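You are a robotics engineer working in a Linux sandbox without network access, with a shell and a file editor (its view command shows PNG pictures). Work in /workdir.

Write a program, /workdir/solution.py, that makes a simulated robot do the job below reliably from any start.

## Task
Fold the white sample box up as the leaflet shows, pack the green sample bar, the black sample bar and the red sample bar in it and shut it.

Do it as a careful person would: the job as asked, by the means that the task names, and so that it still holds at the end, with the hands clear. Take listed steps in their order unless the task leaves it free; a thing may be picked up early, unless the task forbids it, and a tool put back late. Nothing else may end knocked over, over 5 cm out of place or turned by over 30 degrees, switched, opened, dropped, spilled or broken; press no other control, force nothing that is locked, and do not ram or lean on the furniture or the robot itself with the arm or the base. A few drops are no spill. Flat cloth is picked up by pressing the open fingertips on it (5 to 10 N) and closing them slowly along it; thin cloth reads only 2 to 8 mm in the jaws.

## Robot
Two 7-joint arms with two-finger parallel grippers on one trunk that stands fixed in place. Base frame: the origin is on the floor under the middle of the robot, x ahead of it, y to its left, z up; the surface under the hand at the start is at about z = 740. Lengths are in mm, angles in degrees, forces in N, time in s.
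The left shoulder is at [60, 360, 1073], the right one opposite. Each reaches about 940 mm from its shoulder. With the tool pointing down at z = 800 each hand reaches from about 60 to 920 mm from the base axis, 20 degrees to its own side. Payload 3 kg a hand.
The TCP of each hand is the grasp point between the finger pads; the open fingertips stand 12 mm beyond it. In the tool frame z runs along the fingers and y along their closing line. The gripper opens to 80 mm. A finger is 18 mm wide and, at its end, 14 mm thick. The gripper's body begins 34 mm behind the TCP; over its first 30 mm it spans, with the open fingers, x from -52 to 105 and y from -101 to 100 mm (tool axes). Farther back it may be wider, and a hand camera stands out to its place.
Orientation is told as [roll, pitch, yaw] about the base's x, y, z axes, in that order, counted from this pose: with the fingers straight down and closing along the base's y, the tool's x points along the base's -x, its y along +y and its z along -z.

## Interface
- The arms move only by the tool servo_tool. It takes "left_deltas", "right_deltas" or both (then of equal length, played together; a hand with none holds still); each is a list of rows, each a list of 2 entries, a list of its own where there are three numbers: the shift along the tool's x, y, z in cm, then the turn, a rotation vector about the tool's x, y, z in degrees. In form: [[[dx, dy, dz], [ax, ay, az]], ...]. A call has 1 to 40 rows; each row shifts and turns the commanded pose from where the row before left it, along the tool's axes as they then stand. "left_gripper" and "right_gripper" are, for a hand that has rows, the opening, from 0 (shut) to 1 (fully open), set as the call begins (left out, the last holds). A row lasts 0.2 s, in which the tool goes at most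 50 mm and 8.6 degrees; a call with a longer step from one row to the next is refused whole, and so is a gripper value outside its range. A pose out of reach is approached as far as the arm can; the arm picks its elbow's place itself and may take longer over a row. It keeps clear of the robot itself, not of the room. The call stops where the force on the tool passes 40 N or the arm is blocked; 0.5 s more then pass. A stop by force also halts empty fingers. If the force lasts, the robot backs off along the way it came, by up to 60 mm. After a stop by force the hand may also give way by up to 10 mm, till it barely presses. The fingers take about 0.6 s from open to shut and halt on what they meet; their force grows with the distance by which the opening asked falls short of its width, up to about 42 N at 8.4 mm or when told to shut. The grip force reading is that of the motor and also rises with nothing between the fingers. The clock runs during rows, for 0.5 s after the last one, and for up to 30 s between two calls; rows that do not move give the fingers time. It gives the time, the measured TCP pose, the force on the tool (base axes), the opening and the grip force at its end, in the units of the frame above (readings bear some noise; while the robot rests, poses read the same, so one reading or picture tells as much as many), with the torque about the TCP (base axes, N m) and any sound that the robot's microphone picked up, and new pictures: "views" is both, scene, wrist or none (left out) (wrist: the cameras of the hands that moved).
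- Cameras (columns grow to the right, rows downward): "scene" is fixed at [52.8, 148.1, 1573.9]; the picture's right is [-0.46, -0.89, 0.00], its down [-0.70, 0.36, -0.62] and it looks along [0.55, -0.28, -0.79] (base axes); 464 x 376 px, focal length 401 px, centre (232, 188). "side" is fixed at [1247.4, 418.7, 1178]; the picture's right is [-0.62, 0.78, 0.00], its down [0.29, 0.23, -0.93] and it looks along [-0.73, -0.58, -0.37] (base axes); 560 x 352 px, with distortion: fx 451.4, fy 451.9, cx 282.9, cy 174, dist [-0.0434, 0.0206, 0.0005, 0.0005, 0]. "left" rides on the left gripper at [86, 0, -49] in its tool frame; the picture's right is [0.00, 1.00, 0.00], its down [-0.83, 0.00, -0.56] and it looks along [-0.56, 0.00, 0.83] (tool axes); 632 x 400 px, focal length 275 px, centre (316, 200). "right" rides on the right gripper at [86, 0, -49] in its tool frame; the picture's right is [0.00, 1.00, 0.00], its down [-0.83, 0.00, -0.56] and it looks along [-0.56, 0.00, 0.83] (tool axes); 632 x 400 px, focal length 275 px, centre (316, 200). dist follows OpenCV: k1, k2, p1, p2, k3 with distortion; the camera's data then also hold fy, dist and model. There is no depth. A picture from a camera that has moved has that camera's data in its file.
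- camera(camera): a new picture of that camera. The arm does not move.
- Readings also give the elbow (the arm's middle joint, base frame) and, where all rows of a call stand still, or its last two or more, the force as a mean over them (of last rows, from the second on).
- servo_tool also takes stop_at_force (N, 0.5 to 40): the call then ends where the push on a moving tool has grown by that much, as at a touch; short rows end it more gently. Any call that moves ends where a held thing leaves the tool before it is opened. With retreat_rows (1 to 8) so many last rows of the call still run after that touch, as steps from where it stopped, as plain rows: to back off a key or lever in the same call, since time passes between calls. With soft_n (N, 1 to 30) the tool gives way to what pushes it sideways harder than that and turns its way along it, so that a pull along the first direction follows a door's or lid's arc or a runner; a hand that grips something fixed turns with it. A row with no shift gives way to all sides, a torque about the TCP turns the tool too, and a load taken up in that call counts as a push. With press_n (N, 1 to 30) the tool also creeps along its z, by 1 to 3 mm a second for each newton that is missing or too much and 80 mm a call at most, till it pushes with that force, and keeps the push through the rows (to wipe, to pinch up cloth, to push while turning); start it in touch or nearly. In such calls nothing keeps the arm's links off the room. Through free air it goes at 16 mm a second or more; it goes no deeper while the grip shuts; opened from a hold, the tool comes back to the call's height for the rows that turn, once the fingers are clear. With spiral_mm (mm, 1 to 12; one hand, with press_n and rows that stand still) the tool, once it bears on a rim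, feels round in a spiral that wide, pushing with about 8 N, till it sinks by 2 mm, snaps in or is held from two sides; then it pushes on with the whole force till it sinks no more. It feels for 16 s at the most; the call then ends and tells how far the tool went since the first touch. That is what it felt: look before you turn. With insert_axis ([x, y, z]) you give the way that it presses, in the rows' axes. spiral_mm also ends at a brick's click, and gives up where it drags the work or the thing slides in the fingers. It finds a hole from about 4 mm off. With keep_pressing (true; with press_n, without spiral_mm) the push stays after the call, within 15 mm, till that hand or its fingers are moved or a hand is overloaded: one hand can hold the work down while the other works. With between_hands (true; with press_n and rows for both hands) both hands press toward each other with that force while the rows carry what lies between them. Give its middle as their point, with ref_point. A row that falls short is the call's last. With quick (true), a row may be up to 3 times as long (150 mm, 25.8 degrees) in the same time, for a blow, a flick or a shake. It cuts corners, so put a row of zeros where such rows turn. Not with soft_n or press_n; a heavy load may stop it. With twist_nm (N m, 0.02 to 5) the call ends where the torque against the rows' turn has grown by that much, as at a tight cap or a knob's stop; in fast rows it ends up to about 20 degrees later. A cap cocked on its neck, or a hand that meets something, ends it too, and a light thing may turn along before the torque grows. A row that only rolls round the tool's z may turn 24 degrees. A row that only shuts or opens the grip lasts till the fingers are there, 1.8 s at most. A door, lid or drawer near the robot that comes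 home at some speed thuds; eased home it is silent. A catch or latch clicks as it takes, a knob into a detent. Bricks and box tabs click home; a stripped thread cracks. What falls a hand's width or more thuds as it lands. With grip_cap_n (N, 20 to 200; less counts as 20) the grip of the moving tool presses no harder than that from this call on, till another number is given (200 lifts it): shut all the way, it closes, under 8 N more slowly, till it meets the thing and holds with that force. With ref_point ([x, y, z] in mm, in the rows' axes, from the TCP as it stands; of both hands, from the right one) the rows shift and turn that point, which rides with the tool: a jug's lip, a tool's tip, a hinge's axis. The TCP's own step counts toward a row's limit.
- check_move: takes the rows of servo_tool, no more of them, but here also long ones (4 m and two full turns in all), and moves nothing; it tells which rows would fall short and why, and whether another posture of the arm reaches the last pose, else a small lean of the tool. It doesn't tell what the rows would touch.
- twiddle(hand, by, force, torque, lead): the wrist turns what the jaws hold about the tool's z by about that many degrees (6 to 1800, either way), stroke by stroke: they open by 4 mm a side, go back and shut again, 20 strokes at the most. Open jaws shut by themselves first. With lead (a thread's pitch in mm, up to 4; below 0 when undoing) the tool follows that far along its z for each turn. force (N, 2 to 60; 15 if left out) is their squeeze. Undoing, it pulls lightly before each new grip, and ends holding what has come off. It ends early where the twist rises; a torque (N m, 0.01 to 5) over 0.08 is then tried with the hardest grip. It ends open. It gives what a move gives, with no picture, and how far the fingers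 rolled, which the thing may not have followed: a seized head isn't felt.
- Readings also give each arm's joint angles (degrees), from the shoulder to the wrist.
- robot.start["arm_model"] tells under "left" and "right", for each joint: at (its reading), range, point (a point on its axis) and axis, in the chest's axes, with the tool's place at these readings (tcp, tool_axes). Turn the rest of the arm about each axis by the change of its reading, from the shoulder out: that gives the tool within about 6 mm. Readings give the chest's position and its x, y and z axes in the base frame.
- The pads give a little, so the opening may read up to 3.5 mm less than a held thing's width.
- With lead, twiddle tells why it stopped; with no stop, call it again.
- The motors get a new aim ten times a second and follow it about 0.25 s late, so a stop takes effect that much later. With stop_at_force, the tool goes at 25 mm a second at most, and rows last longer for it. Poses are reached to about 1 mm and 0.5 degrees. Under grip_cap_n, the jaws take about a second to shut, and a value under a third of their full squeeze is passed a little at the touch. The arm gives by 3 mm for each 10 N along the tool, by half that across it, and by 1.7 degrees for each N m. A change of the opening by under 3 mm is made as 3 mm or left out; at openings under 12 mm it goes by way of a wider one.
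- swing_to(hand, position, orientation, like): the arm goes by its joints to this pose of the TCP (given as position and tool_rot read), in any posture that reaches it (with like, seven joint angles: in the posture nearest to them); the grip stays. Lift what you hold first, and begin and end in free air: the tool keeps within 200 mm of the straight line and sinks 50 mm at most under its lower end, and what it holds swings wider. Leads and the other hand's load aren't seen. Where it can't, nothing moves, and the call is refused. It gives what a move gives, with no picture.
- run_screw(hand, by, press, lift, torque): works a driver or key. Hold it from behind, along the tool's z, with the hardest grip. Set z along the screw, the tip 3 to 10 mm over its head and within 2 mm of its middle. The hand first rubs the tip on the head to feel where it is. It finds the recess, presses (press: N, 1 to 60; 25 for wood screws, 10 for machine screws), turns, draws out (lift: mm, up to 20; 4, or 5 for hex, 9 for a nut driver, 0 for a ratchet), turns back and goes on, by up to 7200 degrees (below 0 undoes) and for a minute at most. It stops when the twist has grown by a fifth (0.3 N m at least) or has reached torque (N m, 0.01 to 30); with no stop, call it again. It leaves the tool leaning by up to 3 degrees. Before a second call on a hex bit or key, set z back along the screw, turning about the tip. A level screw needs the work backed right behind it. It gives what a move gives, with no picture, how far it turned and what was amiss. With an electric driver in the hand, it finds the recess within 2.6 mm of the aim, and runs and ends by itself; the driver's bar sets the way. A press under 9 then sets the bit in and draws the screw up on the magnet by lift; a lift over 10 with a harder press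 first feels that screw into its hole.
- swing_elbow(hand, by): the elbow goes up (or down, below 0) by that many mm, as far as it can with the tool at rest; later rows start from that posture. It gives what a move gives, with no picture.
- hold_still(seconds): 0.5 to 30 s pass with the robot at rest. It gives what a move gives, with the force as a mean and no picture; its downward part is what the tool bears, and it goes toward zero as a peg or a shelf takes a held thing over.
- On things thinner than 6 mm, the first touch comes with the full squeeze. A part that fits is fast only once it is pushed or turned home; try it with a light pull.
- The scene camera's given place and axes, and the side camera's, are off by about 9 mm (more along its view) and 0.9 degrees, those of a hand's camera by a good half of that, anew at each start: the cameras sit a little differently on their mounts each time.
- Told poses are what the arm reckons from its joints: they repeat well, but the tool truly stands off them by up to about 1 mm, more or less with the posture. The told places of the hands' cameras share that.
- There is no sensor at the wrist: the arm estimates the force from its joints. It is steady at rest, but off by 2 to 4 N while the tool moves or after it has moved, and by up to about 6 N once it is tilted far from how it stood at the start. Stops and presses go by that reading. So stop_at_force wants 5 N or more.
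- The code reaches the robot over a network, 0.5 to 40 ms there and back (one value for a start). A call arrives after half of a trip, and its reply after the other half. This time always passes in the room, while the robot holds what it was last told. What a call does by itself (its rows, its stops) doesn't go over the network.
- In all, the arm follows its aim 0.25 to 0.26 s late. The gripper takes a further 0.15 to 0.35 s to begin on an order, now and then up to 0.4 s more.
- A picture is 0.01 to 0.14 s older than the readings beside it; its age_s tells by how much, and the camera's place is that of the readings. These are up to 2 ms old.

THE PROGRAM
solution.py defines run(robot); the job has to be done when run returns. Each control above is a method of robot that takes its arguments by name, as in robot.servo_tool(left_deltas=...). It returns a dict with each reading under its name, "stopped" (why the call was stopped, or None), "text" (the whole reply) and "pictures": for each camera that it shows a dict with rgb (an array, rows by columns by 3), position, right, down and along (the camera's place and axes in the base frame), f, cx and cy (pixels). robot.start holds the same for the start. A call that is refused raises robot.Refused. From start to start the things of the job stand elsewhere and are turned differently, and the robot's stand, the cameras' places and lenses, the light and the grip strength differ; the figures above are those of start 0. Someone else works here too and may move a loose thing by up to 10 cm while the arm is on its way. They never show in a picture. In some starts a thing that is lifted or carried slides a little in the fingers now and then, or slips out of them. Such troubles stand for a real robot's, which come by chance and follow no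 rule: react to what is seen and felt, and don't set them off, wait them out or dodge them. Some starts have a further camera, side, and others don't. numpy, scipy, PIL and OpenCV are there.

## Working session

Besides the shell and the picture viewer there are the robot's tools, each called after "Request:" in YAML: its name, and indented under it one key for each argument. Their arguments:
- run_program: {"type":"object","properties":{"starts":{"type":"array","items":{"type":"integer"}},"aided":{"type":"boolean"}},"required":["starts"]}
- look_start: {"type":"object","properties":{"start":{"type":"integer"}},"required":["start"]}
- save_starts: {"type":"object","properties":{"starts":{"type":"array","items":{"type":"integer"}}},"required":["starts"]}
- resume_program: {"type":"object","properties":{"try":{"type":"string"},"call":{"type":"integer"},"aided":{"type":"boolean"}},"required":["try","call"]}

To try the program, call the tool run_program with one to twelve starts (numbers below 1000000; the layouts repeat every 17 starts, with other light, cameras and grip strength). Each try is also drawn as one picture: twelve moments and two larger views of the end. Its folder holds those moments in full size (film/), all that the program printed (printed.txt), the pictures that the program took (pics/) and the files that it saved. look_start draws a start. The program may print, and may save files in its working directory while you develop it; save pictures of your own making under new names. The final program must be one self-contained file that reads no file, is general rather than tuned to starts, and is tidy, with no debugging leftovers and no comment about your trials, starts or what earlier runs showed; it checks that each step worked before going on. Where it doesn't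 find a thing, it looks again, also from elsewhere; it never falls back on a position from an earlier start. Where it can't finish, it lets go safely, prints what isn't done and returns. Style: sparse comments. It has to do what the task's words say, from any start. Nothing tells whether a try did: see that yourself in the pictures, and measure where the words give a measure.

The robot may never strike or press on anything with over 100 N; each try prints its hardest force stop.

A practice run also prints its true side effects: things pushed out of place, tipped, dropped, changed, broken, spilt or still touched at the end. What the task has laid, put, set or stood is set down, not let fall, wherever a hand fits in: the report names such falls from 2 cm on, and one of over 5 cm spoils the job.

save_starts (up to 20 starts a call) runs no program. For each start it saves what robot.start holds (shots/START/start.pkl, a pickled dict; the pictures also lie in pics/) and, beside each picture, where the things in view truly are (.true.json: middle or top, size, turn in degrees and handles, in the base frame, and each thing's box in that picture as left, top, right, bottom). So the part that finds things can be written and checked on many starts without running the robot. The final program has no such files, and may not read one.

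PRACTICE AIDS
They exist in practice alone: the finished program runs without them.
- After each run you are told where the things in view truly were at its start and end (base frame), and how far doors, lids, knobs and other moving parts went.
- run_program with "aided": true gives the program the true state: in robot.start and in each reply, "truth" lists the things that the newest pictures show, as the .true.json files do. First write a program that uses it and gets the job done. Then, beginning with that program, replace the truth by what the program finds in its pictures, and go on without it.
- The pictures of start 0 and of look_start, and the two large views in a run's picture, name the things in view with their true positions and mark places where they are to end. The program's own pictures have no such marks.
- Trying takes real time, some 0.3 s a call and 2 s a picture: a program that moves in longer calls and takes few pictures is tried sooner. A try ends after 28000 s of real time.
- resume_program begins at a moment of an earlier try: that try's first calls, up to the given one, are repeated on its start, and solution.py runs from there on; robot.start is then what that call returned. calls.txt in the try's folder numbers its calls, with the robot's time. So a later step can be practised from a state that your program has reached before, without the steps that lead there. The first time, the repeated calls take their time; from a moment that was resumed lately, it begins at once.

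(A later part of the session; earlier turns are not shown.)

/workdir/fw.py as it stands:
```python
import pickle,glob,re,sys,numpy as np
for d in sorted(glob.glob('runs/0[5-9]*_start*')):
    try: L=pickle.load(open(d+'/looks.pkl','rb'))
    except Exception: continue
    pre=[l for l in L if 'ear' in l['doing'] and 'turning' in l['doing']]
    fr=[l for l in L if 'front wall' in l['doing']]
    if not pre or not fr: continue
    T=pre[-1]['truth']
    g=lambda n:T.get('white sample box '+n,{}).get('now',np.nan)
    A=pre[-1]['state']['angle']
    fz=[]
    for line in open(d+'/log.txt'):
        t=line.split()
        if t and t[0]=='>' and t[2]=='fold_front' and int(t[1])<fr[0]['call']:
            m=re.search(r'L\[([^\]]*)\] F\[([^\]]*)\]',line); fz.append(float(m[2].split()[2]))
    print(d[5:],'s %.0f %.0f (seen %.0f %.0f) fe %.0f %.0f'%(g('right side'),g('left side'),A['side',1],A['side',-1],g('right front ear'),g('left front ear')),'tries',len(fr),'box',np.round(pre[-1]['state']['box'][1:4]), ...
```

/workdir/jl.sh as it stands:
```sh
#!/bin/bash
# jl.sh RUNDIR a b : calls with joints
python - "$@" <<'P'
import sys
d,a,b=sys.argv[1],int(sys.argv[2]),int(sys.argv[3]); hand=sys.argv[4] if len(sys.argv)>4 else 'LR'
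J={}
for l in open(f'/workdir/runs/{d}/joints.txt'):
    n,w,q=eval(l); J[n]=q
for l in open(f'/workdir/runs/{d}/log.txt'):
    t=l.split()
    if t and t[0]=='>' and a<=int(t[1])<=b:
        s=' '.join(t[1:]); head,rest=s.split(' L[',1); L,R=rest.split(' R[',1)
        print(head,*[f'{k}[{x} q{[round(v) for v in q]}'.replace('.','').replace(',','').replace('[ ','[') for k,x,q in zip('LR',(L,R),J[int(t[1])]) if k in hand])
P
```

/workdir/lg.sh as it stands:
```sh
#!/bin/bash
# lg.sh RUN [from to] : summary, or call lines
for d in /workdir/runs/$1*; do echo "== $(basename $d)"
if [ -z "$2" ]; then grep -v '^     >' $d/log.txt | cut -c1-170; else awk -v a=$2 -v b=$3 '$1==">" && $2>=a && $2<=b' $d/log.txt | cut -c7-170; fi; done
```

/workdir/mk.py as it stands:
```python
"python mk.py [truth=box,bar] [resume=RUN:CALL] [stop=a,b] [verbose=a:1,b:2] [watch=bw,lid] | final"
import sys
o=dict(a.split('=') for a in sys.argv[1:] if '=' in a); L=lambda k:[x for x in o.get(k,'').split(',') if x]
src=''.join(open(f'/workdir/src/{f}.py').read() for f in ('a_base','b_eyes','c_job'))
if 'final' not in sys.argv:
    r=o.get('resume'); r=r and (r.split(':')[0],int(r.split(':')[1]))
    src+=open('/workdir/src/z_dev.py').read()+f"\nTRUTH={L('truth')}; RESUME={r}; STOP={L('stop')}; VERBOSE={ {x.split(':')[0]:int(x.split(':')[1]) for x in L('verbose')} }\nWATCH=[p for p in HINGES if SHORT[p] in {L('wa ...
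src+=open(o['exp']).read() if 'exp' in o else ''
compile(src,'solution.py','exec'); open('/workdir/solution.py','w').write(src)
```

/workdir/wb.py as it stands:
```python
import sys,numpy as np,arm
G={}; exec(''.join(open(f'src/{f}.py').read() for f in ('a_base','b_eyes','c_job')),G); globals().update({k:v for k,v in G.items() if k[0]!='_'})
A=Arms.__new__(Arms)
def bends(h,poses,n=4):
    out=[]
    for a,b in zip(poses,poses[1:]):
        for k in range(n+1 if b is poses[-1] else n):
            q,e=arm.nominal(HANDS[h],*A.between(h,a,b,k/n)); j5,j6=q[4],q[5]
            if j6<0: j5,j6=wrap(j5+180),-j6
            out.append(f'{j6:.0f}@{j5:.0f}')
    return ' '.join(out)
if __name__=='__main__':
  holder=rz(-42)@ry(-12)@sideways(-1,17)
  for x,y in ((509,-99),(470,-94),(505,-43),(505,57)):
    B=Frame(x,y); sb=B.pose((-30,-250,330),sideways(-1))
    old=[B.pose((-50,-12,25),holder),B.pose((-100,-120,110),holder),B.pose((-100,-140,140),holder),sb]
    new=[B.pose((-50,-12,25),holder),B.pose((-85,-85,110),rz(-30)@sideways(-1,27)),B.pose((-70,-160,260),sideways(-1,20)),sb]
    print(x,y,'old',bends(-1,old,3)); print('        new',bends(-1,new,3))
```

Request:
resume_program:
  try: "075_start58"
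  call: 353
  aided: true

```text
start 58: the program ran to its end; ended at 911 s after 62 calls; force stops 0; side effects: none; picture: runs/079_start58/film.png
truly, at the start (base frame, mm): white sample box middle [616.0, -84.0, 742.0], turned 77.0 degrees; green sample bar middle [857.0, 57.0, 749.0], turned 177.0 degrees; white sample box inside top [615.0, -84.0, 743.0], turned 77.0 degrees; black sample bar middle [883.0, -52.0, 749.0], turned 169.0 degrees; red sample bar middle [895.0, -209.0, 749.0], turned -14.0 degrees; sample box leaflet middle [622.0, -346.0, 873.0], turned -173.0 degrees; white sample box left back ear middle [495.0, -178.0, 741.0], turned to 0.0 degrees (shut 90.0, open 0.0); white sample box left lid wing middle [403.0, -147.0, 742.0], turned to 0.0 degrees (shut 90.0, open 0.0); white sample box left side middle [590.0, -200.0, 742.0], turned to 0.0 degrees (shut 90.0, open 0.0); white sample box right side middle [642.0, 31.0, 742.0], turned to 0.0 degrees (shut 90.0, open 0.0); white sample box right back ear middle [547.0, 52.0, 741.0], turned to 0.0 degrees (shut 90.0, open 0.0); white sample box right front ear middle [740.0, 9.0, 742.0], turned to -0.0 degrees (shut 90.0, open 0.0); white sample box back wall middle [520.0, -63.0, 741.0], turned to 0.0 degrees (shut 90.0, open 0.0); white sample box right lid wing middle [451.0, 64.0, 742.0], turned to 0.0 degrees (shut 90.0, open 0.0); white sample box lid middle [430.0, -42.0, 742.0], turned to 0.0 degrees (shut 90.0, open 0.0); white sample box left front ear middle [688.0, -221.0, 742.0], turned to -0.0 degrees (shut 90.0, open 0.0)
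truly, at the end (base frame, mm): white sample box middle [545.0, 59.0, 741.0], turned 90.0 degrees; green sample bar middle [539.0, 98.0, 752.0], turned 90.0 degrees; white sample box inside top [543.0, 59.0, 743.0], turned 90.0 degrees; black sample bar middle [542.0, 16.0, 752.0], turned 89.0 degrees; red sample bar middle [895.0, -209.0, 749.0], turned -14.0 degrees; white sample box right lid wing middle [385.0, 161.0, 826.0], turned to 45.2 degrees (shut 90.0, open 0.0); white sample box left lid wing middle [387.0, -46.0, 826.0], turned to 46.1 degrees (shut 90.0, open 0.0); white sample box lid flap middle [339.0, 58.0, 873.0], turned to 100.4 degrees (shut 90.0, open 0.0); white sample box right side middle [544.0, 156.0, 763.0], turned to 88.6 degrees (shut 90.0, open 0.0); white sample box right back ear middle [472.0, 131.0, 763.0], turned to 91.5 degrees (shut 90.0, open 0.0); white sample box left side middle [545.0, -38.0, 763.0], turned to 88.6 degrees (shut 90.0, open 0.0); white sample box left back ear middle [473.0, -14.0, 763.0], turned to 92.7 degrees (shut 90.0, open 0.0); white sample box lid middle [380.0, 58.0, 816.0], turned to -0.1 degrees (shut 90.0, open 0.0); white sample box wall top middle [618.0, 59.0, 785.0], turned to 77.9 degrees (shut 90.0, open 0.0); white sample box back wall middle [451.0, 58.0, 756.0], turned to 40.4 degrees (shut 90.0, open 0.0); white sample box inner wall middle [614.0, 59.0, 765.0], turned to 100.9 degrees (shut 90.0, open 0.0)
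truly, parts that move: white sample box left back ear turns from 90 (shut) to 0 (open) degrees: 0 at the start, 0 to 92.7 on the way, 92.7 at the end; white sample box left lid wing turns from 90 (shut) to 0 (open) degrees: 0 at the start, 0 to 46.1 on the way, 46.1 at the end; white sample box left side turns from 90 (shut) to 0 (open) degrees: 0 at the start, 0 to 88.6 on the way, 88.6 at the end; white sample box right side turns from 90 (shut) to 0 (open) degrees: 0 at the start, 0 to 88.6 on the way, 88.6 at the end; white sample box right back ear turns from 90 (shut) to 0 (open) degrees: 0 at the start, 0 to 91.5 on the way, 91.5 at the end; white sample box right front ear turns from 90 (shut) to 0 (open) degrees: -0 at the start, -0 to -0 on the way, -0 at the end; white sample box back wall turns from 90 (shut) to 0 (open) degrees: 0 at the start, 0 to 40.4 on the way, 40.4 at the end; white sample box right lid wing turns from 90 (shut) to 0 (open) degrees: 0 at the start, 0 to 45.2 on the way, 45.2 at the end
NOT DONE packing the black bar dev stop
```

```bash
cd /workdir && ./lg.sh 079 | cut -c1-200; python ct.py 079
```

```text
== 079_start58
356 786s survey 0 (545,59,0) fw=90 wt=78 iw=101 bw=40 lf=100 s+=89 fe+=90 be+=92 w+=45 s-=89 fe-=90 be-=93 w-=46  
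362 796s the back wall 0 (545,59,0)   
372 819s the black bar 1 (545,59,0)   
378 829s the black bar 2 (545,59,0)   
389 854s the black bar 3 (545,59,0)   
399 878s the black bar 4 (545,59,0)   
414 908s the black bar 5 (545,59,0)   
NOT DONE packing the black bar dev stop
079_start58 black tilt 47 tip [-22. -10.  26.] corners [-36. -13.  20.] [-10. -17.  20.] moved 4
079_start58 black tilt 47 tip [-17.  -7.  26.] corners [-31. -11.  20.] [ -5. -15.  20.] moved 4
079_start58 black tilt 47 tip [-12.  -2.  26.] corners [-26.  -6.  20.] [  0. -10.  20.] moved 139
```

```bash
cd /workdir; python mk.py stop=creasing
```

```text
(no output)
```

Request:
run_program:
  starts: [53,58,45,60,50,37]
  aided: true

```text
start 53: the program ran to its end; ended at 696 s after 290 calls; force stops 2, the hardest at 47 N; side effects: none; picture: runs/080_start53/film.png
truly, at the start (base frame, mm): white sample box middle [540.0, -101.0, 741.0], turned 83.0 degrees; green sample bar middle [797.0, -16.0, 749.0], turned 24.0 degrees; white sample box inside top [539.0, -101.0, 743.0], turned 83.0 degrees; black sample bar middle [808.0, -171.0, 749.0], turned 154.0 degrees; red sample bar middle [790.0, -282.0, 749.0], turned 138.0 degrees; sample box leaflet middle [523.0, -491.0, 873.0], turned 172.0 degrees; white sample box right back ear middle [457.0, 27.0, 741.0], turned to 0.0 degrees (shut 90.0, open 0.0); white sample box left front ear middle [626.0, -230.0, 741.0], turned to -0.0 degrees (shut 90.0, open 0.0); white sample box right side middle [554.0, 16.0, 741.0], turned to 0.0 degrees (shut 90.0, open 0.0); white sample box left side middle [527.0, -218.0, 741.0], turned to 0.0 degrees (shut 90.0, open 0.0); white sample box right lid wing middle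 [360.0, 29.0, 741.0], turned to 0.0 degrees (shut 90.0, open 0.0); white sample box back wall middle [443.0, -90.0, 741.0], turned to -0.0 degrees (shut 90.0, open 0.0); white sample box right front ear middle [654.0, 4.0, 741.0], turned to -0.0 degrees (shut 90.0, open 0.0); white sample box left back ear middle [430.0, -207.0, 741.0], turned to 0.0 degrees (shut 90.0, open 0.0); white sample box lid middle [350.0, -79.0, 741.0], turned to 0.0 degrees (shut 90.0, open 0.0); white sample box front wall middle [638.0, -113.0, 741.0], turned to -0.0 degrees (shut 90.0, open 0.0)
truly, at the end (base frame, mm): white sample box middle [413.0, -65.0, 741.0], turned 100.0 degrees; green sample bar middle [797.0, -16.0, 749.0], turned 24.0 degrees; white sample box inside top [412.0, -66.0, 743.0], turned 100.0 degrees; black sample bar middle [808.0, -171.0, 749.0], turned 154.0 degrees; red sample bar middle [790.0, -282.0, 749.0], turned 138.0 degrees; white sample box wall top middle [486.0, -52.0, 785.0], turned to 82.5 degrees (shut 90.0, open 0.0); white sample box left side middle [431.0, -161.0, 763.0], turned to 88.7 degrees (shut 90.0, open 0.0); white sample box right side middle [396.0, 30.0, 763.0], turned to 88.7 degrees (shut 90.0, open 0.0); white sample box inner wall middle [482.0, -53.0, 764.0], turned to 96.5 degrees (shut 90.0, open 0.0); white sample box left back ear middle [350.0, -151.0, 763.0], turned to 78.0 degrees (shut 90.0, open 0.0); white sample box front wall middle [489.0, -51.0, 763.0], turned to 89.4 degrees (shut 90.0, open 0.0); white sample box right back ear middle [323.0, -8.0, 763.0], turned to 77.9 degrees (shut 90.0, open 0.0); sample box leaflet middle [523.0, -491.0, 873.0], turned 172.0 degrees; white sample box back wall middle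 [317.0, -83.0, 741.0], turned to -0.0 degrees (shut 90.0, open 0.0)
truly, parts that move: white sample box right back ear turns from 90 (shut) to 0 (open) degrees: 0 at the start, -5.7 to 135.1 on the way, 77.9 at the end; white sample box left front ear turns from 90 (shut) to 0 (open) degrees: -0 at the start, -4.7 to 144.3 on the way, 89.5 at the end; white sample box right side turns from 90 (shut) to 0 (open) degrees: 0 at the start, -0.2 to 137.1 on the way, 88.7 at the end; white sample box left side turns from 90 (shut) to 0 (open) degrees: 0 at the start, 0 to 136.6 on the way, 88.7 at the end; white sample box right lid wing turns from 90 (shut) to 0 (open) degrees: 0 at the start, 0 to 0.1 on the way, 0.1 at the end; white sample box back wall turns from 90 (shut) to 0 (open) degrees: -0 at the start, -1.4 to 1 on the way, -0 at the end; white sample box right front ear turns from 90 (shut) to 0 (open) degrees: -0 at the start, -5.8 to 150 on the way, 89.5 at the end; white sample box left back ear turns from 90 (shut) to 0 (open) degrees: 0 at the start, -4.6 to 136.2 on the way, 78 at the end
NOT DONE rolling over the front wall dev stop

start 58: the program ran to its end; ended at 426 s after 182 calls; force stops 0; side effects: none; picture: runs/080_start58/film.png
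truly, at the start (base frame, mm): white sample box middle [616.0, -84.0, 742.0], turned 77.0 degrees; green sample bar middle [857.0, 57.0, 749.0], turned 177.0 degrees; white sample box inside top [615.0, -84.0, 743.0], turned 77.0 degrees; black sample bar middle [883.0, -52.0, 749.0], turned 169.0 degrees; red sample bar middle [895.0, -209.0, 749.0], turned -14.0 degrees; sample box leaflet middle [622.0, -346.0, 873.0], turned -173.0 degrees; white sample box left back ear middle [495.0, -178.0, 741.0], turned to 0.0 degrees (shut 90.0, open 0.0); white sample box left lid wing middle [403.0, -147.0, 742.0], turned to 0.0 degrees (shut 90.0, open 0.0); white sample box left side middle [590.0, -200.0, 742.0], turned to 0.0 degrees (shut 90.0, open 0.0); white sample box right side middle [642.0, 31.0, 742.0], turned to 0.0 degrees (shut 90.0, open 0.0); white sample box right back ear middle [547.0, 52.0, 741.0], turned to 0.0 degrees (shut 90.0, open 0.0); white sample box right front ear middle [740.0, 9.0, 742.0], turned to -0.0 degrees (shut 90.0, open 0.0); white sample box back wall middle [520.0, -63.0, 741.0], turned to 0.0 degrees (shut 90.0, open 0.0); white sample box right lid wing middle [451.0, 64.0, 742.0], turned to 0.0 degrees (shut 90.0, open 0.0); white sample box lid middle [430.0, -42.0, 742.0], turned to 0.0 degrees (shut 90.0, open 0.0); white sample box left front ear middle [688.0, -221.0, 742.0], turned to -0.0 degrees (shut 90.0, open 0.0)
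truly, at the end (base frame, mm): white sample box middle [505.0, 58.0, 742.0], turned 91.0 degrees; green sample bar middle [857.0, 57.0, 749.0], turned 177.0 degrees; white sample box inside top [503.0, 58.0, 743.0], turned 91.0 degrees; black sample bar middle [883.0, -52.0, 749.0], turned 169.0 degrees; red sample bar middle [895.0, -209.0, 749.0], turned -14.0 degrees; white sample box right side middle [503.0, 155.0, 763.0], turned to 88.7 degrees (shut 90.0, open 0.0); white sample box right back ear middle [426.0, 130.0, 763.0], turned to 79.2 degrees (shut 90.0, open 0.0); white sample box left side middle [506.0, -39.0, 763.0], turned to 88.7 degrees (shut 90.0, open 0.0); white sample box left back ear middle [428.0, -16.0, 763.0], turned to 78.6 degrees (shut 90.0, open 0.0); white sample box right front ear middle [577.0, 129.0, 764.0], turned to 89.5 degrees (shut 90.0, open 0.0); white sample box left front ear middle [579.0, -10.0, 764.0], turned to 89.5 degrees (shut 90.0, open 0.0); white sample box wall top middle [578.0, 59.0, 785.0], turned to 80.1 degrees (shut 90.0, open 0.0); white sample box inner wall middle [575.0, 59.0, 765.0], turned to 98.8 degrees (shut 90.0, open 0.0); white sample box back wall middle [407.0, 57.0, 742.0], turned to 0.0 degrees (shut 90.0, open 0.0); white sample box front wall middle [582.0, 60.0, 763.0], turned to 89.4 degrees (shut 90.0, open 0.0); white sample box right lid wing middle [309.0, 163.0, 742.0], turned to 0.1 degrees (shut 90.0, open 0.0)
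truly, parts that move: white sample box left back ear turns from 90 (shut) to 0 (open) degrees: 0 at the start, -2.2 to 136.7 on the way, 78.6 at the end; white sample box left lid wing turns from 90 (shut) to 0 (open) degrees: 0 at the start, 0 to 0.1 on the way, 0.1 at the end; white sample box left side turns from 90 (shut) to 0 (open) degrees: 0 at the start, 0 to 135.4 on the way, 88.7 at the end; white sample box right side turns from 90 (shut) to 0 (open) degrees: 0 at the start, -0.6 to 139.5 on the way, 88.7 at the end; white sample box right back ear turns from 90 (shut) to 0 (open) degrees: 0 at the start, -10.7 to 137.1 on the way, 79.2 at the end; white sample box right front ear turns from 90 (shut) to 0 (open) degrees: -0 at the start, -10.8 to 140.3 on the way, 89.5 at the end; white sample box back wall turns from 90 (shut) to 0 (open) degrees: 0 at the start, -0.3 to 0.2 on the way, 0 at the end; white sample box right lid wing turns from 90 (shut) to 0 (open) degrees: 0 at the start, 0 to 0.1 on the way, 0.1 at the end
NOT DONE rolling over the front wall dev stop

start 45: the program ran to its end; ended at 426 s after 179 calls; force stops 0; side effects: none; picture: runs/080_start45/film.png
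truly, at the start (base frame, mm): white sample box middle [624.0, -11.0, 741.0], turned 80.0 degrees; green sample bar middle [858.0, 65.0, 749.0], turned 93.0 degrees; white sample box inside top [622.0, -11.0, 743.0], turned 80.0 degrees; black sample bar middle [825.0, -67.0, 749.0], turned -180.0 degrees; red sample bar middle [863.0, -209.0, 749.0], turned -128.0 degrees; sample box leaflet middle [573.0, -371.0, 873.0], turned -170.0 degrees; white sample box right lid wing middle [452.0, 129.0, 741.0], turned to 0.0 degrees (shut 90.0, open 0.0); white sample box right back ear middle [548.0, 122.0, 741.0], turned to 0.0 degrees (shut 90.0, open 0.0); white sample box left back ear middle [507.0, -110.0, 741.0], turned to 0.0 degrees (shut 90.0, open 0.0); white sample box right side middle [645.0, 105.0, 741.0], turned to 0.0 degrees (shut 90.0, open 0.0); white sample box lid middle [436.0, 22.0, 741.0], turned to 0.0 degrees (shut 90.0, open 0.0); white sample box back wall middle [527.0, 6.0, 741.0], turned to -0.0 degrees (shut 90.0, open 0.0); white sample box left lid wing middle [414.0, -84.0, 741.0], turned to 0.0 degrees (shut 90.0, open 0.0); white sample box left side middle [603.0, -127.0, 741.0], turned to 0.0 degrees (shut 90.0, open 0.0); white sample box lid flap middle [348.0, 38.0, 741.0], turned to 0.0 degrees (shut 90.0, open 0.0); white sample box right front ear middle [743.0, 88.0, 741.0], turned to -0.0 degrees (shut 90.0, open 0.0)
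truly, at the end (base frame, mm): white sample box middle [505.0, 61.0, 742.0], turned 91.0 degrees; green sample bar middle [858.0, 65.0, 749.0], turned 93.0 degrees; white sample box inside top [503.0, 61.0, 743.0], turned 91.0 degrees; black sample bar middle [825.0, -67.0, 749.0], turned -180.0 degrees; red sample bar middle [863.0, -209.0, 749.0], turned -128.0 degrees; white sample box right side middle [504.0, 158.0, 763.0], turned to 88.7 degrees (shut 90.0, open 0.0); white sample box left side middle [506.0, -36.0, 763.0], turned to 88.7 degrees (shut 90.0, open 0.0); white sample box right back ear middle [428.0, 133.0, 763.0], turned to 82.2 degrees (shut 90.0, open 0.0); white sample box left back ear middle [429.0, -12.0, 763.0], turned to 82.0 degrees (shut 90.0, open 0.0); white sample box right front ear middle [578.0, 132.0, 764.0], turned to 89.5 degrees (shut 90.0, open 0.0); white sample box left front ear middle [579.0, -8.0, 764.0], turned to 89.5 degrees (shut 90.0, open 0.0); white sample box wall top middle [578.0, 62.0, 785.0], turned to 80.1 degrees (shut 90.0, open 0.0); white sample box inner wall middle [575.0, 62.0, 765.0], turned to 98.8 degrees (shut 90.0, open 0.0); white sample box back wall middle [407.0, 60.0, 742.0], turned to 0.1 degrees (shut 90.0, open 0.0); white sample box left lid wing middle [312.0, -49.0, 742.0], turned to 0.1 degrees (shut 90.0, open 0.0); white sample box front wall middle [582.0, 62.0, 763.0], turned to 89.4 degrees (shut 90.0, open 0.0)
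truly, parts that move: white sample box right lid wing turns from 90 (shut) to 0 (open) degrees: 0 at the start, 0 to 0.1 on the way, 0.1 at the end; white sample box right back ear turns from 90 (shut) to 0 (open) degrees: 0 at the start, -2.1 to 142.4 on the way, 82.2 at the end; white sample box left back ear turns from 90 (shut) to 0 (open) degrees: 0 at the start, -3.8 to 142.1 on the way, 82 at the end; white sample box right side turns from 90 (shut) to 0 (open) degrees: 0 at the start, -0.9 to 135.4 on the way, 88.7 at the end; white sample box lid turns from 90 (shut) to 0 (open) degrees: 0 at the start, -0.2 to 0.6 on the way, -0.2 at the end; white sample box back wall turns from 90 (shut) to 0 (open) degrees: -0 at the start, -0.8 to 0.2 on the way, 0.1 at the end; white sample box left lid wing turns from 90 (shut) to 0 (open) degrees: 0 at the start, 0 to 0.1 on the way, 0.1 at the end; white sample box left side turns from 90 (shut) to 0 (open) degrees: 0 at the start, 0 to 136.2 on the way, 88.7 at the end
NOT DONE rolling over the front wall dev stop

start 60: the program ran to its end; ended at 434 s after 187 calls; force stops 0; side effects: none; picture: runs/080_start60/film.png
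truly, at the start (base frame, mm): white sample box middle [578.0, -132.0, 741.0], turned 101.0 degrees; green sample bar middle [801.0, 40.0, 749.0], turned 77.0 degrees; white sample box inside top [576.0, -132.0, 743.0], turned 101.0 degrees; black sample bar middle [830.0, -33.0, 749.0], turned 86.0 degrees; red sample bar middle [820.0, -295.0, 749.0], turned 172.0 degrees; sample box leaflet middle [544.0, -394.0, 873.0], turned -172.0 degrees; white sample box left back ear middle [506.0, -267.0, 741.0], turned to 0.0 degrees (shut 90.0, open 0.0); white sample box left side middle [602.0, -248.0, 741.0], turned to 0.0 degrees (shut 90.0, open 0.0); white sample box left lid wing middle [409.0, -277.0, 741.0], turned to 0.0 degrees (shut 90.0, open 0.0); white sample box left front ear middle [700.0, -228.0, 741.0], turned to -0.0 degrees (shut 90.0, open 0.0); white sample box back wall middle [482.0, -151.0, 741.0], turned to -0.0 degrees (shut 90.0, open 0.0); white sample box lid middle [391.0, -170.0, 741.0], turned to 0.0 degrees (shut 90.0, open 0.0); white sample box right side middle [555.0, -16.0, 741.0], turned to 0.0 degrees (shut 90.0, open 0.0); white sample box right front ear middle [653.0, 3.0, 741.0], turned to -0.0 degrees (shut 90.0, open 0.0); white sample box right back ear middle [459.0, -36.0, 741.0], turned to 0.0 degrees (shut 90.0, open 0.0); white sample box front wall middle [674.0, -113.0, 741.0], turned to -0.0 degrees (shut 90.0, open 0.0)
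truly, at the end (base frame, mm): white sample box middle [503.0, 2.0, 742.0], turned 93.0 degrees; green sample bar middle [801.0, 40.0, 749.0], turned 77.0 degrees; white sample box inside top [501.0, 2.0, 743.0], turned 93.0 degrees; black sample bar middle [830.0, -33.0, 749.0], turned 86.0 degrees; red sample bar middle [820.0, -295.0, 749.0], turned 172.0 degrees; white sample box right side middle [498.0, 99.0, 763.0], turned to 88.7 degrees (shut 90.0, open 0.0); white sample box left back ear middle [429.0, -74.0, 763.0], turned to 79.8 degrees (shut 90.0, open 0.0); white sample box left side middle [507.0, -95.0, 763.0], turned to 88.7 degrees (shut 90.0, open 0.0); white sample box right back ear middle [422.0, 72.0, 763.0], turned to 80.4 degrees (shut 90.0, open 0.0); white sample box right front ear middle [573.0, 75.0, 764.0], turned to 89.5 degrees (shut 90.0, open 0.0); white sample box left front ear middle [579.0, -64.0, 764.0], turned to 89.5 degrees (shut 90.0, open 0.0); white sample box wall top middle [576.0, 6.0, 785.0], turned to 81.9 degrees (shut 90.0, open 0.0); white sample box inner wall middle [572.0, 6.0, 764.0], turned to 97.0 degrees (shut 90.0, open 0.0); white sample box back wall middle [405.0, -2.0, 742.0], turned to -0.0 degrees (shut 90.0, open 0.0); white sample box left lid wing middle [314.0, -115.0, 742.0], turned to 0.1 degrees (shut 90.0, open 0.0); white sample box front wall middle [579.0, 6.0, 763.0], turned to 89.4 degrees (shut 90.0, open 0.0)
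truly, parts that move: white sample box left back ear turns from 90 (shut) to 0 (open) degrees: 0 at the start, -6.8 to 138.5 on the way, 79.8 at the end; white sample box left side turns from 90 (shut) to 0 (open) degrees: 0 at the start, 0 to 137.6 on the way, 88.7 at the end; white sample box left lid wing turns from 90 (shut) to 0 (open) degrees: 0 at the start, 0 to 0.1 on the way, 0.1 at the end; white sample box left front ear turns from 90 (shut) to 0 (open) degrees: -0 at the start, -6.8 to 140 on the way, 89.5 at the end; white sample box back wall turns from 90 (shut) to 0 (open) degrees: -0 at the start, -0.4 to -0 on the way, -0 at the end; white sample box lid turns from 90 (shut) to 0 (open) degrees: 0 at the start, 0 to 0.4 on the way, -0 at the end; white sample box right side turns from 90 (shut) to 0 (open) degrees: 0 at the start, -1.3 to 138.6 on the way, 88.7 at the end; white sample box right front ear turns from 90 (shut) to 0 (open) degrees: -0 at the start, -8.8 to 140.2 on the way, 89.5 at the end
NOT DONE rolling over the front wall dev stop

start 50: the program ran to its end; ended at 873 s after 363 calls; force stops 2, the hardest at 55 N; side effects: none; picture: runs/080_start50/film.png
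truly, at the start (base frame, mm): white sample box middle [564.0, -153.0, 741.0], turned 74.0 degrees; green sample bar middle [813.0, 100.0, 749.0], turned -174.0 degrees; white sample box inside top [562.0, -153.0, 743.0], turned 74.0 degrees; black sample bar middle [791.0, -93.0, 749.0], turned -171.0 degrees; red sample bar middle [770.0, -251.0, 749.0], turned -24.0 degrees; sample box leaflet middle [617.0, -417.0, 873.0], turned 179.0 degrees; white sample box right back ear middle [502.0, -13.0, 741.0], turned to 0.0 degrees (shut 90.0, open 0.0); white sample box right lid wing middle [406.0, 4.0, 741.0], turned to 0.0 degrees (shut 90.0, open 0.0); white sample box right side middle [596.0, -40.0, 741.0], turned to 0.0 degrees (shut 90.0, open 0.0); white sample box left side middle [532.0, -267.0, 741.0], turned to 0.0 degrees (shut 90.0, open 0.0); white sample box left back ear middle [438.0, -240.0, 741.0], turned to 0.0 degrees (shut 90.0, open 0.0); white sample box back wall middle [469.0, -127.0, 741.0], turned to -0.0 degrees (shut 90.0, open 0.0); white sample box lid middle [380.0, -101.0, 741.0], turned to 0.0 degrees (shut 90.0, open 0.0); white sample box left front ear middle [628.0, -294.0, 741.0], turned to -0.0 degrees (shut 90.0, open 0.0); white sample box left lid wing middle [348.0, -205.0, 741.0], turned to 0.0 degrees (shut 90.0, open 0.0); white sample box lid flap middle [294.0, -77.0, 741.0], turned to 0.0 degrees (shut 90.0, open 0.0)
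truly, at the end (base frame, mm): white sample box middle [417.0, 58.0, 742.0], turned 88.0 degrees; green sample bar middle [813.0, 100.0, 749.0], turned -174.0 degrees; white sample box inside top [415.0, 58.0, 743.0], turned 88.0 degrees; black sample bar middle [791.0, -93.0, 749.0], turned -171.0 degrees; red sample bar middle [770.0, -251.0, 749.0], turned -24.0 degrees; white sample box inner wall middle [497.0, 54.0, 789.0], turned to 69.9 degrees (shut 90.0, open 0.0); white sample box right front ear middle [496.0, 128.0, 767.0], turned to 83.7 degrees (shut 90.0, open 0.0); white sample box right side middle [421.0, 157.0, 763.0], turned to 80.6 degrees (shut 90.0, open 0.0); white sample box left side middle [412.0, -42.0, 763.0], turned to 81.4 degrees (shut 90.0, open 0.0); white sample box wall top middle [518.0, 53.0, 780.0], turned to 40.8 degrees (shut 90.0, open 0.0); white sample box right back ear middle [343.0, 137.0, 767.0], turned to 80.3 degrees (shut 90.0, open 0.0); white sample box left back ear middle [335.0, -15.0, 766.0], turned to 78.8 degrees (shut 90.0, open 0.0); white sample box front wall middle [506.0, 54.0, 759.0], turned to 53.9 degrees (shut 90.0, open 0.0); white sample box back wall middle [318.0, 62.0, 742.0], turned to -0.0 degrees (shut 90.0, open 0.0)
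truly, parts that move: white sample box right back ear turns from 90 (shut) to 0 (open) degrees: 0 at the start, -7.2 to 138.9 on the way, 80.3 at the end; white sample box right lid wing turns from 90 (shut) to 0 (open) degrees: 0 at the start, 0 to 0.1 on the way, 0.1 at the end; white sample box right side turns from 90 (shut) to 0 (open) degrees: 0 at the start, -0.7 to 137.8 on the way, 80.6 at the end; white sample box left side turns from 90 (shut) to 0 (open) degrees: 0 at the start, 0 to 136.6 on the way, 81.4 at the end; white sample box left back ear turns from 90 (shut) to 0 (open) degrees: 0 at the start, -4.5 to 136.6 on the way, 78.8 at the end; white sample box back wall turns from 90 (shut) to 0 (open) degrees: -0 at the start, -7.6 to 1.4 on the way, -0 at the end; white sample box lid turns from 90 (shut) to 0 (open) degrees: 0 at the start, 0 to 6.3 on the way, 0 at the end; white sample box left front ear turns from 90 (shut) to 0 (open) degrees: -0 at the start, -4.6 to 140.4 on the way, 81.2 at the end
NOT DONE rolling over the front wall it did not work after several tries

start 37: the program ran to its end; ended at 421 s after 180 calls; force stops 0; side effects: none; picture: runs/080_start37/film.png
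truly, at the start (base frame, mm): white sample box middle [585.0, -228.0, 741.0], turned 55.0 degrees; green sample bar middle [790.0, -54.0, 749.0], turned -70.0 degrees; white sample box inside top [583.0, -227.0, 743.0], turned 55.0 degrees; black sample bar middle [812.0, -158.0, 749.0], turned 30.0 degrees; red sample bar middle [776.0, -380.0, 749.0], turned 96.0 degrees; white sample box left back ear middle [437.0, -269.0, 741.0], turned to 0.0 degrees (shut 90.0, open 0.0); white sample box left side middle [517.0, -325.0, 741.0], turned to 0.0 degrees (shut 90.0, open 0.0); sample box leaflet middle [499.0, -542.0, 873.0], turned 178.0 degrees; white sample box right lid wing middle [487.0, -28.0, 741.0], turned to 0.0 degrees (shut 90.0, open 0.0); white sample box left lid wing middle [363.0, -206.0, 741.0], turned to 0.0 degrees (shut 90.0, open 0.0); white sample box left front ear middle [599.0, -382.0, 741.0], turned to -0.0 degrees (shut 90.0, open 0.0); white sample box back wall middle [504.0, -172.0, 741.0], turned to -0.0 degrees (shut 90.0, open 0.0); white sample box right back ear middle [572.0, -76.0, 741.0], turned to 0.0 degrees (shut 90.0, open 0.0); white sample box lid flap middle [355.0, -68.0, 741.0], turned to 0.0 degrees (shut 90.0, open 0.0); white sample box lid middle [428.0, -119.0, 741.0], turned to 0.0 degrees (shut 90.0, open 0.0); white sample box front wall middle [665.0, -284.0, 741.0], turned to -0.0 degrees (shut 90.0, open 0.0)
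truly, at the end (base frame, mm): white sample box middle [505.0, -98.0, 742.0], turned 88.0 degrees; green sample bar middle [790.0, -54.0, 749.0], turned -70.0 degrees; white sample box inside top [504.0, -98.0, 743.0], turned 88.0 degrees; black sample bar middle [812.0, -158.0, 749.0], turned 30.0 degrees; red sample bar middle [776.0, -380.0, 749.0], turned 96.0 degrees; white sample box left side middle [502.0, -195.0, 763.0], turned to 88.7 degrees (shut 90.0, open 0.0); white sample box right back ear middle [430.0, -23.0, 763.0], turned to 80.2 degrees (shut 90.0, open 0.0); white sample box right side middle [508.0, -2.0, 763.0], turned to 88.7 degrees (shut 90.0, open 0.0); white sample box left back ear middle [425.0, -169.0, 763.0], turned to 78.4 degrees (shut 90.0, open 0.0); white sample box left front ear middle [577.0, -171.0, 764.0], turned to 89.5 degrees (shut 90.0, open 0.0); white sample box right front ear middle [581.0, -31.0, 764.0], turned to 89.5 degrees (shut 90.0, open 0.0); white sample box wall top middle [579.0, -101.0, 785.0], turned to 80.6 degrees (shut 90.0, open 0.0); white sample box inner wall middle [575.0, -101.0, 765.0], turned to 98.3 degrees (shut 90.0, open 0.0); white sample box back wall middle [407.0, -96.0, 742.0], turned to -0.0 degrees (shut 90.0, open 0.0); white sample box right lid wing middle [315.0, 16.0, 742.0], turned to 0.0 degrees (shut 90.0, open 0.0); white sample box front wall middle [582.0, -101.0, 763.0], turned to 89.4 degrees (shut 90.0, open 0.0)
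truly, parts that move: white sample box left back ear turns from 90 (shut) to 0 (open) degrees: 0 at the start, -4.9 to 136.2 on the way, 78.4 at the end; white sample box left side turns from 90 (shut) to 0 (open) degrees: 0 at the start, 0 to 136.7 on the way, 88.7 at the end; white sample box right lid wing turns from 90 (shut) to 0 (open) degrees: 0 at the start, 0 to 0 on the way, 0 at the end; white sample box left lid wing turns from 90 (shut) to 0 (open) degrees: 0 at the start, 0 to 0.1 on the way, 0.1 at the end; white sample box left front ear turns from 90 (shut) to 0 (open) degrees: -0 at the start, -4.9 to 140.9 on the way, 89.5 at the end; white sample box back wall turns from 90 (shut) to 0 (open) degrees: -0 at the start, -0.9 to 0.2 on the way, -0 at the end; white sample box right back ear turns from 90 (shut) to 0 (open) degrees: 0 at the start, -3.1 to 139 on the way, 80.2 at the end; white sample box lid flap turns from 90 (shut) to 0 (open) degrees: 0 at the start, 0 to 0 on the way, 0 at the end
NOT DONE rolling over the front wall dev stop
```

```bash
cd /workdir; python fw.py | grep "^080"; ./lg.sh 080_start50 | cut -c1-150; ./lg.sh 080_start53 | cut -c1-150
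```

```text
080_start37 s 76 77 (seen 77 76) fe 81 82 tries 1 box [505. -99.  -2.] Fz [6, 6, 9, 7, 7, 6]
080_start45 s 76 76 (seen 76 76) fe 82 82 tries 1 box [505.  62.   1.] Fz [5, 5, 8, 9, 7, 7]
080_start50 s 77 77 (seen 77 76) fe 82 81 tries 6 box [506.  55.  -0.] Fz [0, 0, 1, 0, 1, 0]
080_start53 s 76 78 (seen 76 78) fe 81 80 tries 4 box [507. -49.  -0.] Fz [2, 1, 3, 1, 1, 2]
080_start58 s 77 75 (seen 77 74) fe 81 82 tries 1 box [505.  56.   0.] Fz [6, 6, 11, 7, 3, 8]
080_start60 s 77 76 (seen 77 76) fe 81 81 tries 1 box [503.   2.   2.] Fz [5, 4, 12, 14, 5, 5]
== 080_start50
16 21s survey 0 (564,-153,-16)   
25 40s up a side 0 (512,36,-1) lf=5  
33 55s up a side 0 (502,54,-0)   
53 104s up a side 1 (504,53,-1) s+=80  
74 157s up a side 1 (506,55,0) s-=80  
89 200s in an ear 1 (506,55,0) be+=81  
103 242s in an ear 1 (506,55,-0) be-=79  
117 283s in an ear 1 (506,55,0) s+=77 fe+=82  
131 325s in an ear 1 (506,55,0) fe-=81  
rolling over the front wall: the double wall is not between the fingers
171 400s the front wall 1 (503,53,0) wt=10  cpu37
   ! 196 stopped in row 2 (left hand): the force on the tool passed its limit a
      left [567.  76. 802.] [ 31.  32.  -2. 117.   6.  35. -66.] [-2.  0.  7.] [-1.  3.  1.]
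      right [413. -76. 892.] [ 24.   3.  15. 146.  -1.  31.  -9.] [-1.  2.  1.] [-1.  0.  0.]
rolling over the front wall: stopped in row 2 (left hand): the force on the tool passed its limit at 55 N (the readings are from after the stop); the 
207 487s the front wall 2 (426,53,1) fw=53 wt=36 iw=5 lf=1 s+=81  cpu35
   ! 224 stopped in row 2 (left hand): the force on the tool passed its limit a
      left [496.  80. 789.] [ 44.  26. -10. 133.  12.  20. -65.] [0. 1. 2.] [0. 0. 1.]
      right [262.  28. 756.] [ 50.  25.   8. 148. -12.   2. -21.] [-0.  1. -0.] [ 0.  0. -0.]
rolling over the front wall: stopped in row 2 (left hand): the force on the tool passed its limit at 49 N (the readings are from after the stop); the 
239 565s the front wall 3 (427,54,1) wt=27 iw=44  cpu29
   ! 256 stopped in row 2 (left hand): the held thing left the tool; the comman
   ! 259 stopped in row 7 (left hand): the held thing left the tool; the comman
286 681s the front wall 4 (424,55,-0) wt=38 iw=70 ERR wt+35 iw-36 cpu32
   ! 303 stopped in row 4 (left hand): the held thing left the tool; the comman
332 790s the front wall 5 (416,57,-2) wt=42 ERR wt+27 iw-27 cpu33
   ! 349 stopped in row 4 (left hand): the held thing left the tool; the comman
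   ! 350 stopped in row 1 (left hand): the force on the tool changed by as much
rolling over the front wall: stopped in row 1 (left hand): the force on the tool changed by as much as was asked; the commanded pose now lies on the r
362 859s the front wall 6 (417,58,-2)  ERR fe-+8 
NOT DONE rolling over the front wall it did not work after several tries
== 080_start53
17 23s survey 0 (540,-101,-7)   
28 43s up a side 0 (505,-49,-1)   
50 93s up a side 1 (506,-51,-2) lf=3 s+=80  
70 144s up a side 1 (507,-49,-1) iw=3 s-=80  
84 185s in an ear 1 (508,-49,-1) s+=76 be+=78  
99 228s in an ear 1 (508,-49,-1) s-=76 be-=78  
113 268s in an ear 1 (507,-49,-1) fe+=81  
128 310s in an ear 1 (507,-49,-1) fe-=80  
rolling over the front wall: the double wall is not between the fingers
168 388s the front wall 1 (504,-51,-0) fw=5 wt=10 iw=-1  cpu38
   ! 193 stopped in row 3 (left hand): the force on the tool passed its limit a
      left [571. -29. 800.] [ 39.  39.  -2. 104.   5.  39. -57.] [-0.  0.  4.] [ 1. -2. -2.]
      right [ 414. -182.  892.] [  2.  -6.  26. 157.   5.  29. -25.] [ 1.  0. -1.] [-0.  0. -1.]
rolling over the front wall: stopped in row 3 (left hand): the force on the tool passed its limit at 47 N (the readings are from after the stop); the 
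205 474s the front wall 2 (435,-55,2) fw=54 wt=39 lf=-1 s+=80 s-=80  cpu34
   ! 221 stopped in row 4 (left hand): the held thing left the tool; the comman
rolling over the front wall: the double wall is not between the fingers
242 564s the front wall 3 (428,-55,2) wt=51 iw=5  cpu34
   ! 260 stopped in row 3 (left hand): the held thing left the tool; the comman
   ! 275 stopped in row 2 (left hand): the force on the tool passed its limit a
      left [499. -28. 757.] [ 58.  38. -14. 121.   9.  17. -49.] [-3. -0.  2.] [ 2. -0. -1.]
      right [ 497. -130.  802.] [  27.   24.   -6.  134.   77.   42. -138.] [1. 0. 2.] [0. 1. 2.]
rolling over the front wall: stopped in row 2 (left hand): the force on the tool passed its limit at 40 N (the readings are from after the stop); the 
289 675s the front wall 4 (413,-65,10) fw=89 wt=82 iw=96 lf=2 s+=89 fe+=89 s-=89 fe-=90  
NOT DONE rolling over the front wall dev stop
```

```bash
cd /workdir && ./jl.sh 080_start50 138 158 | cut -c1-150 | sed 's/ q\[[^]]*\]//g'; echo; ./jl.sh 080_start50 177 200 | sed 's/ q\[[^]]*\]//g'; echo; ./jl.sh 080_start53 134 152 | sed 's/ q\[[^]]*\]//g'; echo;  ./jl.sh 080_start53 176 194 | sed 's/ q\[[^]]*\]//g'; echo OK; ./jl.sh 080_start58 138 160 | sed 's/ q\[[^]]*\]//g'
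```

```text
138 lift_edge L[190 25 45] F[0 -0 1] g0 R[-42 -5 6] F[-3 -3 23] g0
139 lift_edge L[189 25 5] F[0 0 0] g0 R[-42 -5 6] F[-3 -3 23] g0
140 lift_edge L[189 25 0] F[-0 -0 0] g0 R[-42 -5 6] F[-2 -3 22] g0
141 lift_edge L[186 25 1] F[2 1 2] g0 R[-41 -5 6] F[-2 -2 22] g0
142 lift_edge L[182 24 1] F[3 1 2] g0 R[-41 -5 6] F[-2 -2 22] g0
143 lift_edge L[181 25 0] F[4 1 3] g0 R[-41 -5 6] F[-2 -2 22] g0
144 lift_edge L[180 25 1] F[8 1 1] g0 R[-41 -4 6] F[-2 -2 22] g0
145 lift_edge L[179 26 1] F[13 1 1] g0 R[-42 -4 6] F[-4 -2 22] g0
146 lift_edge L[178 26 1] F[14 2 1] g0 R[-43 -4 6] F[-6 -2 23] g0
147 lift_front L[117 25 70] F[1 -0 -1] g0 R[-43 -4 6] F[-5 -1 22] g0
148 lift_front L[120 25 68] F[0 1 0] g38 R[-43 -4 6] F[-5 -1 22] g0
149 lift_front L[62 26 40] F[1 -0 2] g38 R[-43 -3 6] F[-5 -1 22] g0
150 lift_front L[62 25 48] F[-1 1 -1] g44 R[-43 -3 6] F[-4 -1 22] g0
151 lift_front L[63 25 48] F[-0 1 0] g44 R[-90 -130 140] F[-3 1 1] g0
152 fold_front L[62 26 43] F[1 1 -0] g40 R[-90 -131 140] F[-3 1 1] g0
153 fold_front L[62 25 38] F[0 1 0] g36 R[-90 -131 140] F[-4 0 0] g0
154 fold_front L[64 25 32] F[0 1 1] g33 R[-90 -131 140] F[-3 1 0] g0
155 fold_front L[66 25 27] F[0 1 0] g28 R[-90 -131 140] F[-3 1 0] g0
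156 fold_front L[68 25 18] F[-1 1 1] g25 R[-90 -131 140] F[-3 0 0] g0
157 fold_front L[68 26 7] F[-0 -1 0] g25 R[-90 -131 140] F[-3 0 0] g0
158 fold_front L[69 26 7] F[-1 0 -0] g16 R[-90 -131 140] F[-3 0 0] g0

177 hold_down L[187 23 95] F[1 1 -0] g0 R[-42 -4 6] F[-2 -6 23] g0
178 hold_down L[187 23 95] F[1 1 -0] g0 R[-42 -3 6] F[-0 -6 27] g0
179 lift_edge L[188 23 45] F[0 1 0] g0 R[-42 -3 6] F[-1 -6 28] g0
180 lift_edge L[187 22 5] F[-0 1 1] g0 R[-42 -3 6] F[-0 -6 27] g0
181 lift_edge L[188 22 0] F[-1 1 3] g0 R[-42 -3 6] F[0 -5 27] g0
182 lift_edge L[184 23 1] F[1 -0 -0] g0 R[-42 -3 6] F[0 -5 27] g0
183 lift_edge L[181 22 1] F[3 0 2] g0 R[-42 -3 6] F[0 -4 27] g0
184 lift_edge L[180 23 0] F[5 1 1] g0 R[-42 -3 6] F[0 -4 27] g0
185 lift_edge L[179 23 1] F[9 1 0] g0 R[-42 -3 6] F[-0 -4 27] g0
186 lift_edge L[177 23 1] F[13 1 1] g0 R[-42 -3 6] F[-1 -4 27] g0
187 lift_edge L[176 24 1] F[15 1 1] g0 R[-43 -2 6] F[-3 -4 27] g0
188 lift_front L[118 24 72] F[4 2 3] g0 R[-43 -2 6] F[-2 -3 26] g0
189 lift_front L[120 23 71] F[2 2 6] g38 R[-43 -2 6] F[-2 -3 26] g0
190 lift_front L[64 23 44] F[7 0 7] g38 R[-43 -2 6] F[-2 -3 26] g0
191 lift_front L[62 23 49] F[3 1 1] g44 R[-43 -2 6] F[-2 -3 26] g0
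192 lift_front L[61 23 50] F[1 2 4] g44 R[-90 -130 140] F[-1 3 0] g0
193 fold_front L[61 22 48] F[1 -1 8] g41 R[-90 -130 140] F[-1 2 1] g0
194 fold_front L[61 22 46] F[-4 2 19] g37 R[-90 -130 140] F[-1 2 1] g0
195 fold_front L[63 22 48] F[-8 4 32] g34 R[-90 -130 140] F[-1 2 1] g0
198 fold_front L[64 22 50] F[-1 0 7] g39 R[-90 -130 140] F[-1 2 1] g0
199 let_go L[63 21 51] F[-0 0 3] g79 R[-90 -130 140] F[-1 2 1] g0
200 let_go L[67 23 98] F[-0 -1 0] g79 R[-90 -130 140] F[-1 2 1] g0

134 hold_down L[189 24 96] F[-1 -0 2] g0 R[-41 -3 6] F[-2 -2 21] g0
135 lift_edge L[189 24 46] F[0 -0 0] g0 R[-41 -3 6] F[-2 -2 21] g0
136 lift_edge L[189 24 6] F[-2 -0 2] g0 R[-41 -3 6] F[-2 -1 21] g0
137 lift_edge L[189 24 0] F[-0 1 2] g0 R[-41 -3 6] F[-2 -1 21] g0
138 lift_edge L[186 24 0] F[-1 0 2] g0 R[-41 -3 6] F[-2 -1 21] g0
139 lift_edge L[183 24 -1] F[-1 -0 2] g0 R[-41 -3 6] F[-2 -1 21] g0
140 lift_edge L[181 24 -0] F[0 0 3] g0 R[-41 -3 6] F[-2 -1 21] g0
141 lift_edge L[180 24 -0] F[5 0 1] g0 R[-42 -3 6] F[-3 -1 21] g0
142 lift_edge L[179 25 0] F[10 -1 1] g0 R[-42 -3 6] F[-4 -1 22] g0
143 lift_edge L[179 26 -0] F[12 -0 1] g0 R[-42 -2 6] F[-5 -1 22] g0
144 lift_front L[117 25 71] F[-2 1 2] g0 R[-42 -2 6] F[-5 -1 21] g0
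145 lift_front L[120 24 68] F[-2 -0 0] g38 R[-42 -2 6] F[-5 -1 21] g0
146 lift_front L[63 24 40] F[-1 -0 4] g38 R[-42 -2 6] F[-4 -1 21] g0
147 lift_front L[63 24 49] F[1 2 0] g44 R[-42 -2 6] F[-4 -1 21] g0
148 lift_front L[63 24 49] F[-0 1 0] g44 R[-89 -129 140] F[2 -1 -1] g0
149 fold_front L[62 24 45] F[-1 0 2] g40 R[-89 -129 140] F[1 -1 -1] g0
150 fold_front L[63 24 38] F[-0 1 1] g36 R[-89 -129 140] F[2 -0 -1] g0
151 fold_front L[64 24 33] F[0 2 3] g33 R[-89 -129 140] F[1 0 -1] g0
152 fold_front L[66 24 28] F[-2 1 1] g28 R[-89 -129 140] F[1 0 -1] g0

176 lift_edge L[187 25 14] F[-1 -1 1] g0 R[-42 -4 6] F[-1 -3 23] g0
177 lift_edge L[188 25 8] F[-0 0 -0] g0 R[-42 -4 6] F[-0 -3 23] g0
178 lift_edge L[184 24 8] F[-2 1 2] g0 R[-42 -4 6] F[-0 -3 23] g0
179 lift_edge L[181 25 6] F[-0 0 2] g0 R[-42 -4 6] F[-1 -3 23] g0
180 lift_edge L[179 25 6] F[1 1 2] g0 R[-42 -4 6] F[-1 -3 23] g0
181 lift_edge L[178 26 7] F[4 2 1] g0 R[-42 -4 6] F[-1 -3 23] g0
182 lift_edge L[176 26 8] F[7 1 2] g0 R[-42 -4 6] F[-1 -3 23] g0
183 lift_edge L[175 26 9] F[11 1 3] g0 R[-42 -4 6] F[-2 -3 24] g0
184 lift_edge L[174 26 8] F[12 2 4] g0 R[-43 -4 6] F[-3 -3 24] g0
185 lift_front L[116 25 72] F[3 2 5] g0 R[-43 -4 6] F[-2 -3 23] g0
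186 lift_front L[121 25 71] F[2 -0 4] g38 R[-43 -4 6] F[-2 -3 23] g0
187 lift_front L[65 24 44] F[5 1 8] g38 R[-43 -4 6] F[-2 -3 23] g0
188 lift_front L[63 25 49] F[3 1 2] g44 R[-43 -4 6] F[-3 -3 23] g0
189 lift_front L[62 25 49] F[0 3 4] g45 R[-90 -131 140] F[-0 1 -1] g0
190 fold_front L[62 24 48] F[-3 0 12] g41 R[-90 -130 140] F[-0 1 -1] g0
191 fold_front L[62 24 45] F[-5 3 17] g38 R[-90 -130 140] F[1 1 -1] g0
192 fold_front L[64 24 46] F[-7 8 31] g35 R[-90 -130 140] F[1 1 -1] g0
OK
138 hold_down L[187 24 94] F[1 -2 0] g0 R[-42 -4 7] F[-0 -2 6] g0
139 hold_down L[187 24 94] F[0 -2 0] g0 R[-42 -4 6] F[0 -4 13] g0
140 hold_down L[187 24 94] F[0 -2 0] g0 R[-42 -4 6] F[0 -4 19] g0
141 lift_edge L[187 24 44] F[-0 1 1] g0 R[-42 -4 6] F[1 -4 19] g0
142 lift_edge L[188 24 3] F[1 -0 1] g0 R[-42 -3 6] F[1 -4 19] g0
143 lift_edge L[188 24 1] F[-0 2 6] g0 R[-42 -3 6] F[1 -3 19] g0
144 lift_edge L[184 24 1] F[2 1 2] g0 R[-42 -3 6] F[-1 -3 19] g0
145 lift_edge L[182 24 1] F[3 -0 4] g0 R[-42 -3 6] F[-1 -3 20] g0
146 lift_edge L[181 24 1] F[8 0 2] g0 R[-42 -3 6] F[-1 -3 20] g0
147 lift_edge L[180 24 1] F[11 -0 2] g0 R[-42 -3 6] F[-2 -3 20] g0
148 lift_edge L[179 25 1] F[13 0 1] g0 R[-43 -3 6] F[-5 -4 20] g0
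149 lift_edge L[178 25 1] F[14 0 1] g0 R[-44 -3 6] F[-5 -4 21] g0
150 lift_front L[117 24 69] F[3 1 2] g0 R[-44 -3 6] F[-6 -4 21] g0
151 lift_front L[119 23 67] F[2 0 1] g38 R[-44 -3 6] F[-5 -3 20] g0
152 lift_front L[60 23 42] F[1 -2 9] g39 R[-44 -3 6] F[-4 -3 20] g0
153 lift_front L[61 23 48] F[2 -1 2] g44 R[-44 -3 6] F[-5 -3 20] g0
154 lift_front L[61 23 48] F[1 -1 4] g44 R[-90 -130 140] F[-0 -1 -1] g0
155 fold_front L[61 24 45] F[1 -0 6] g40 R[-90 -130 140] F[-0 -1 -2] g0
156 fold_front L[61 23 40] F[-0 1 6] g36 R[-90 -130 140] F[-0 -1 -2] g0
157 fold_front L[62 23 36] F[-2 1 11] g33 R[-90 -129 140] F[-0 -1 -1] g0
158 fold_front L[64 23 29] F[-1 1 7] g29 R[-90 -130 140] F[0 -1 -2] g0
159 fold_front L[65 23 21] F[-1 -0 3] g27 R[-90 -130 140] F[-0 -1 -2] g0
160 fold_front L[66 23 20] F[-2 -0 8] g26 R[-90 -130 140] F[-0 -1 -2] g0
```

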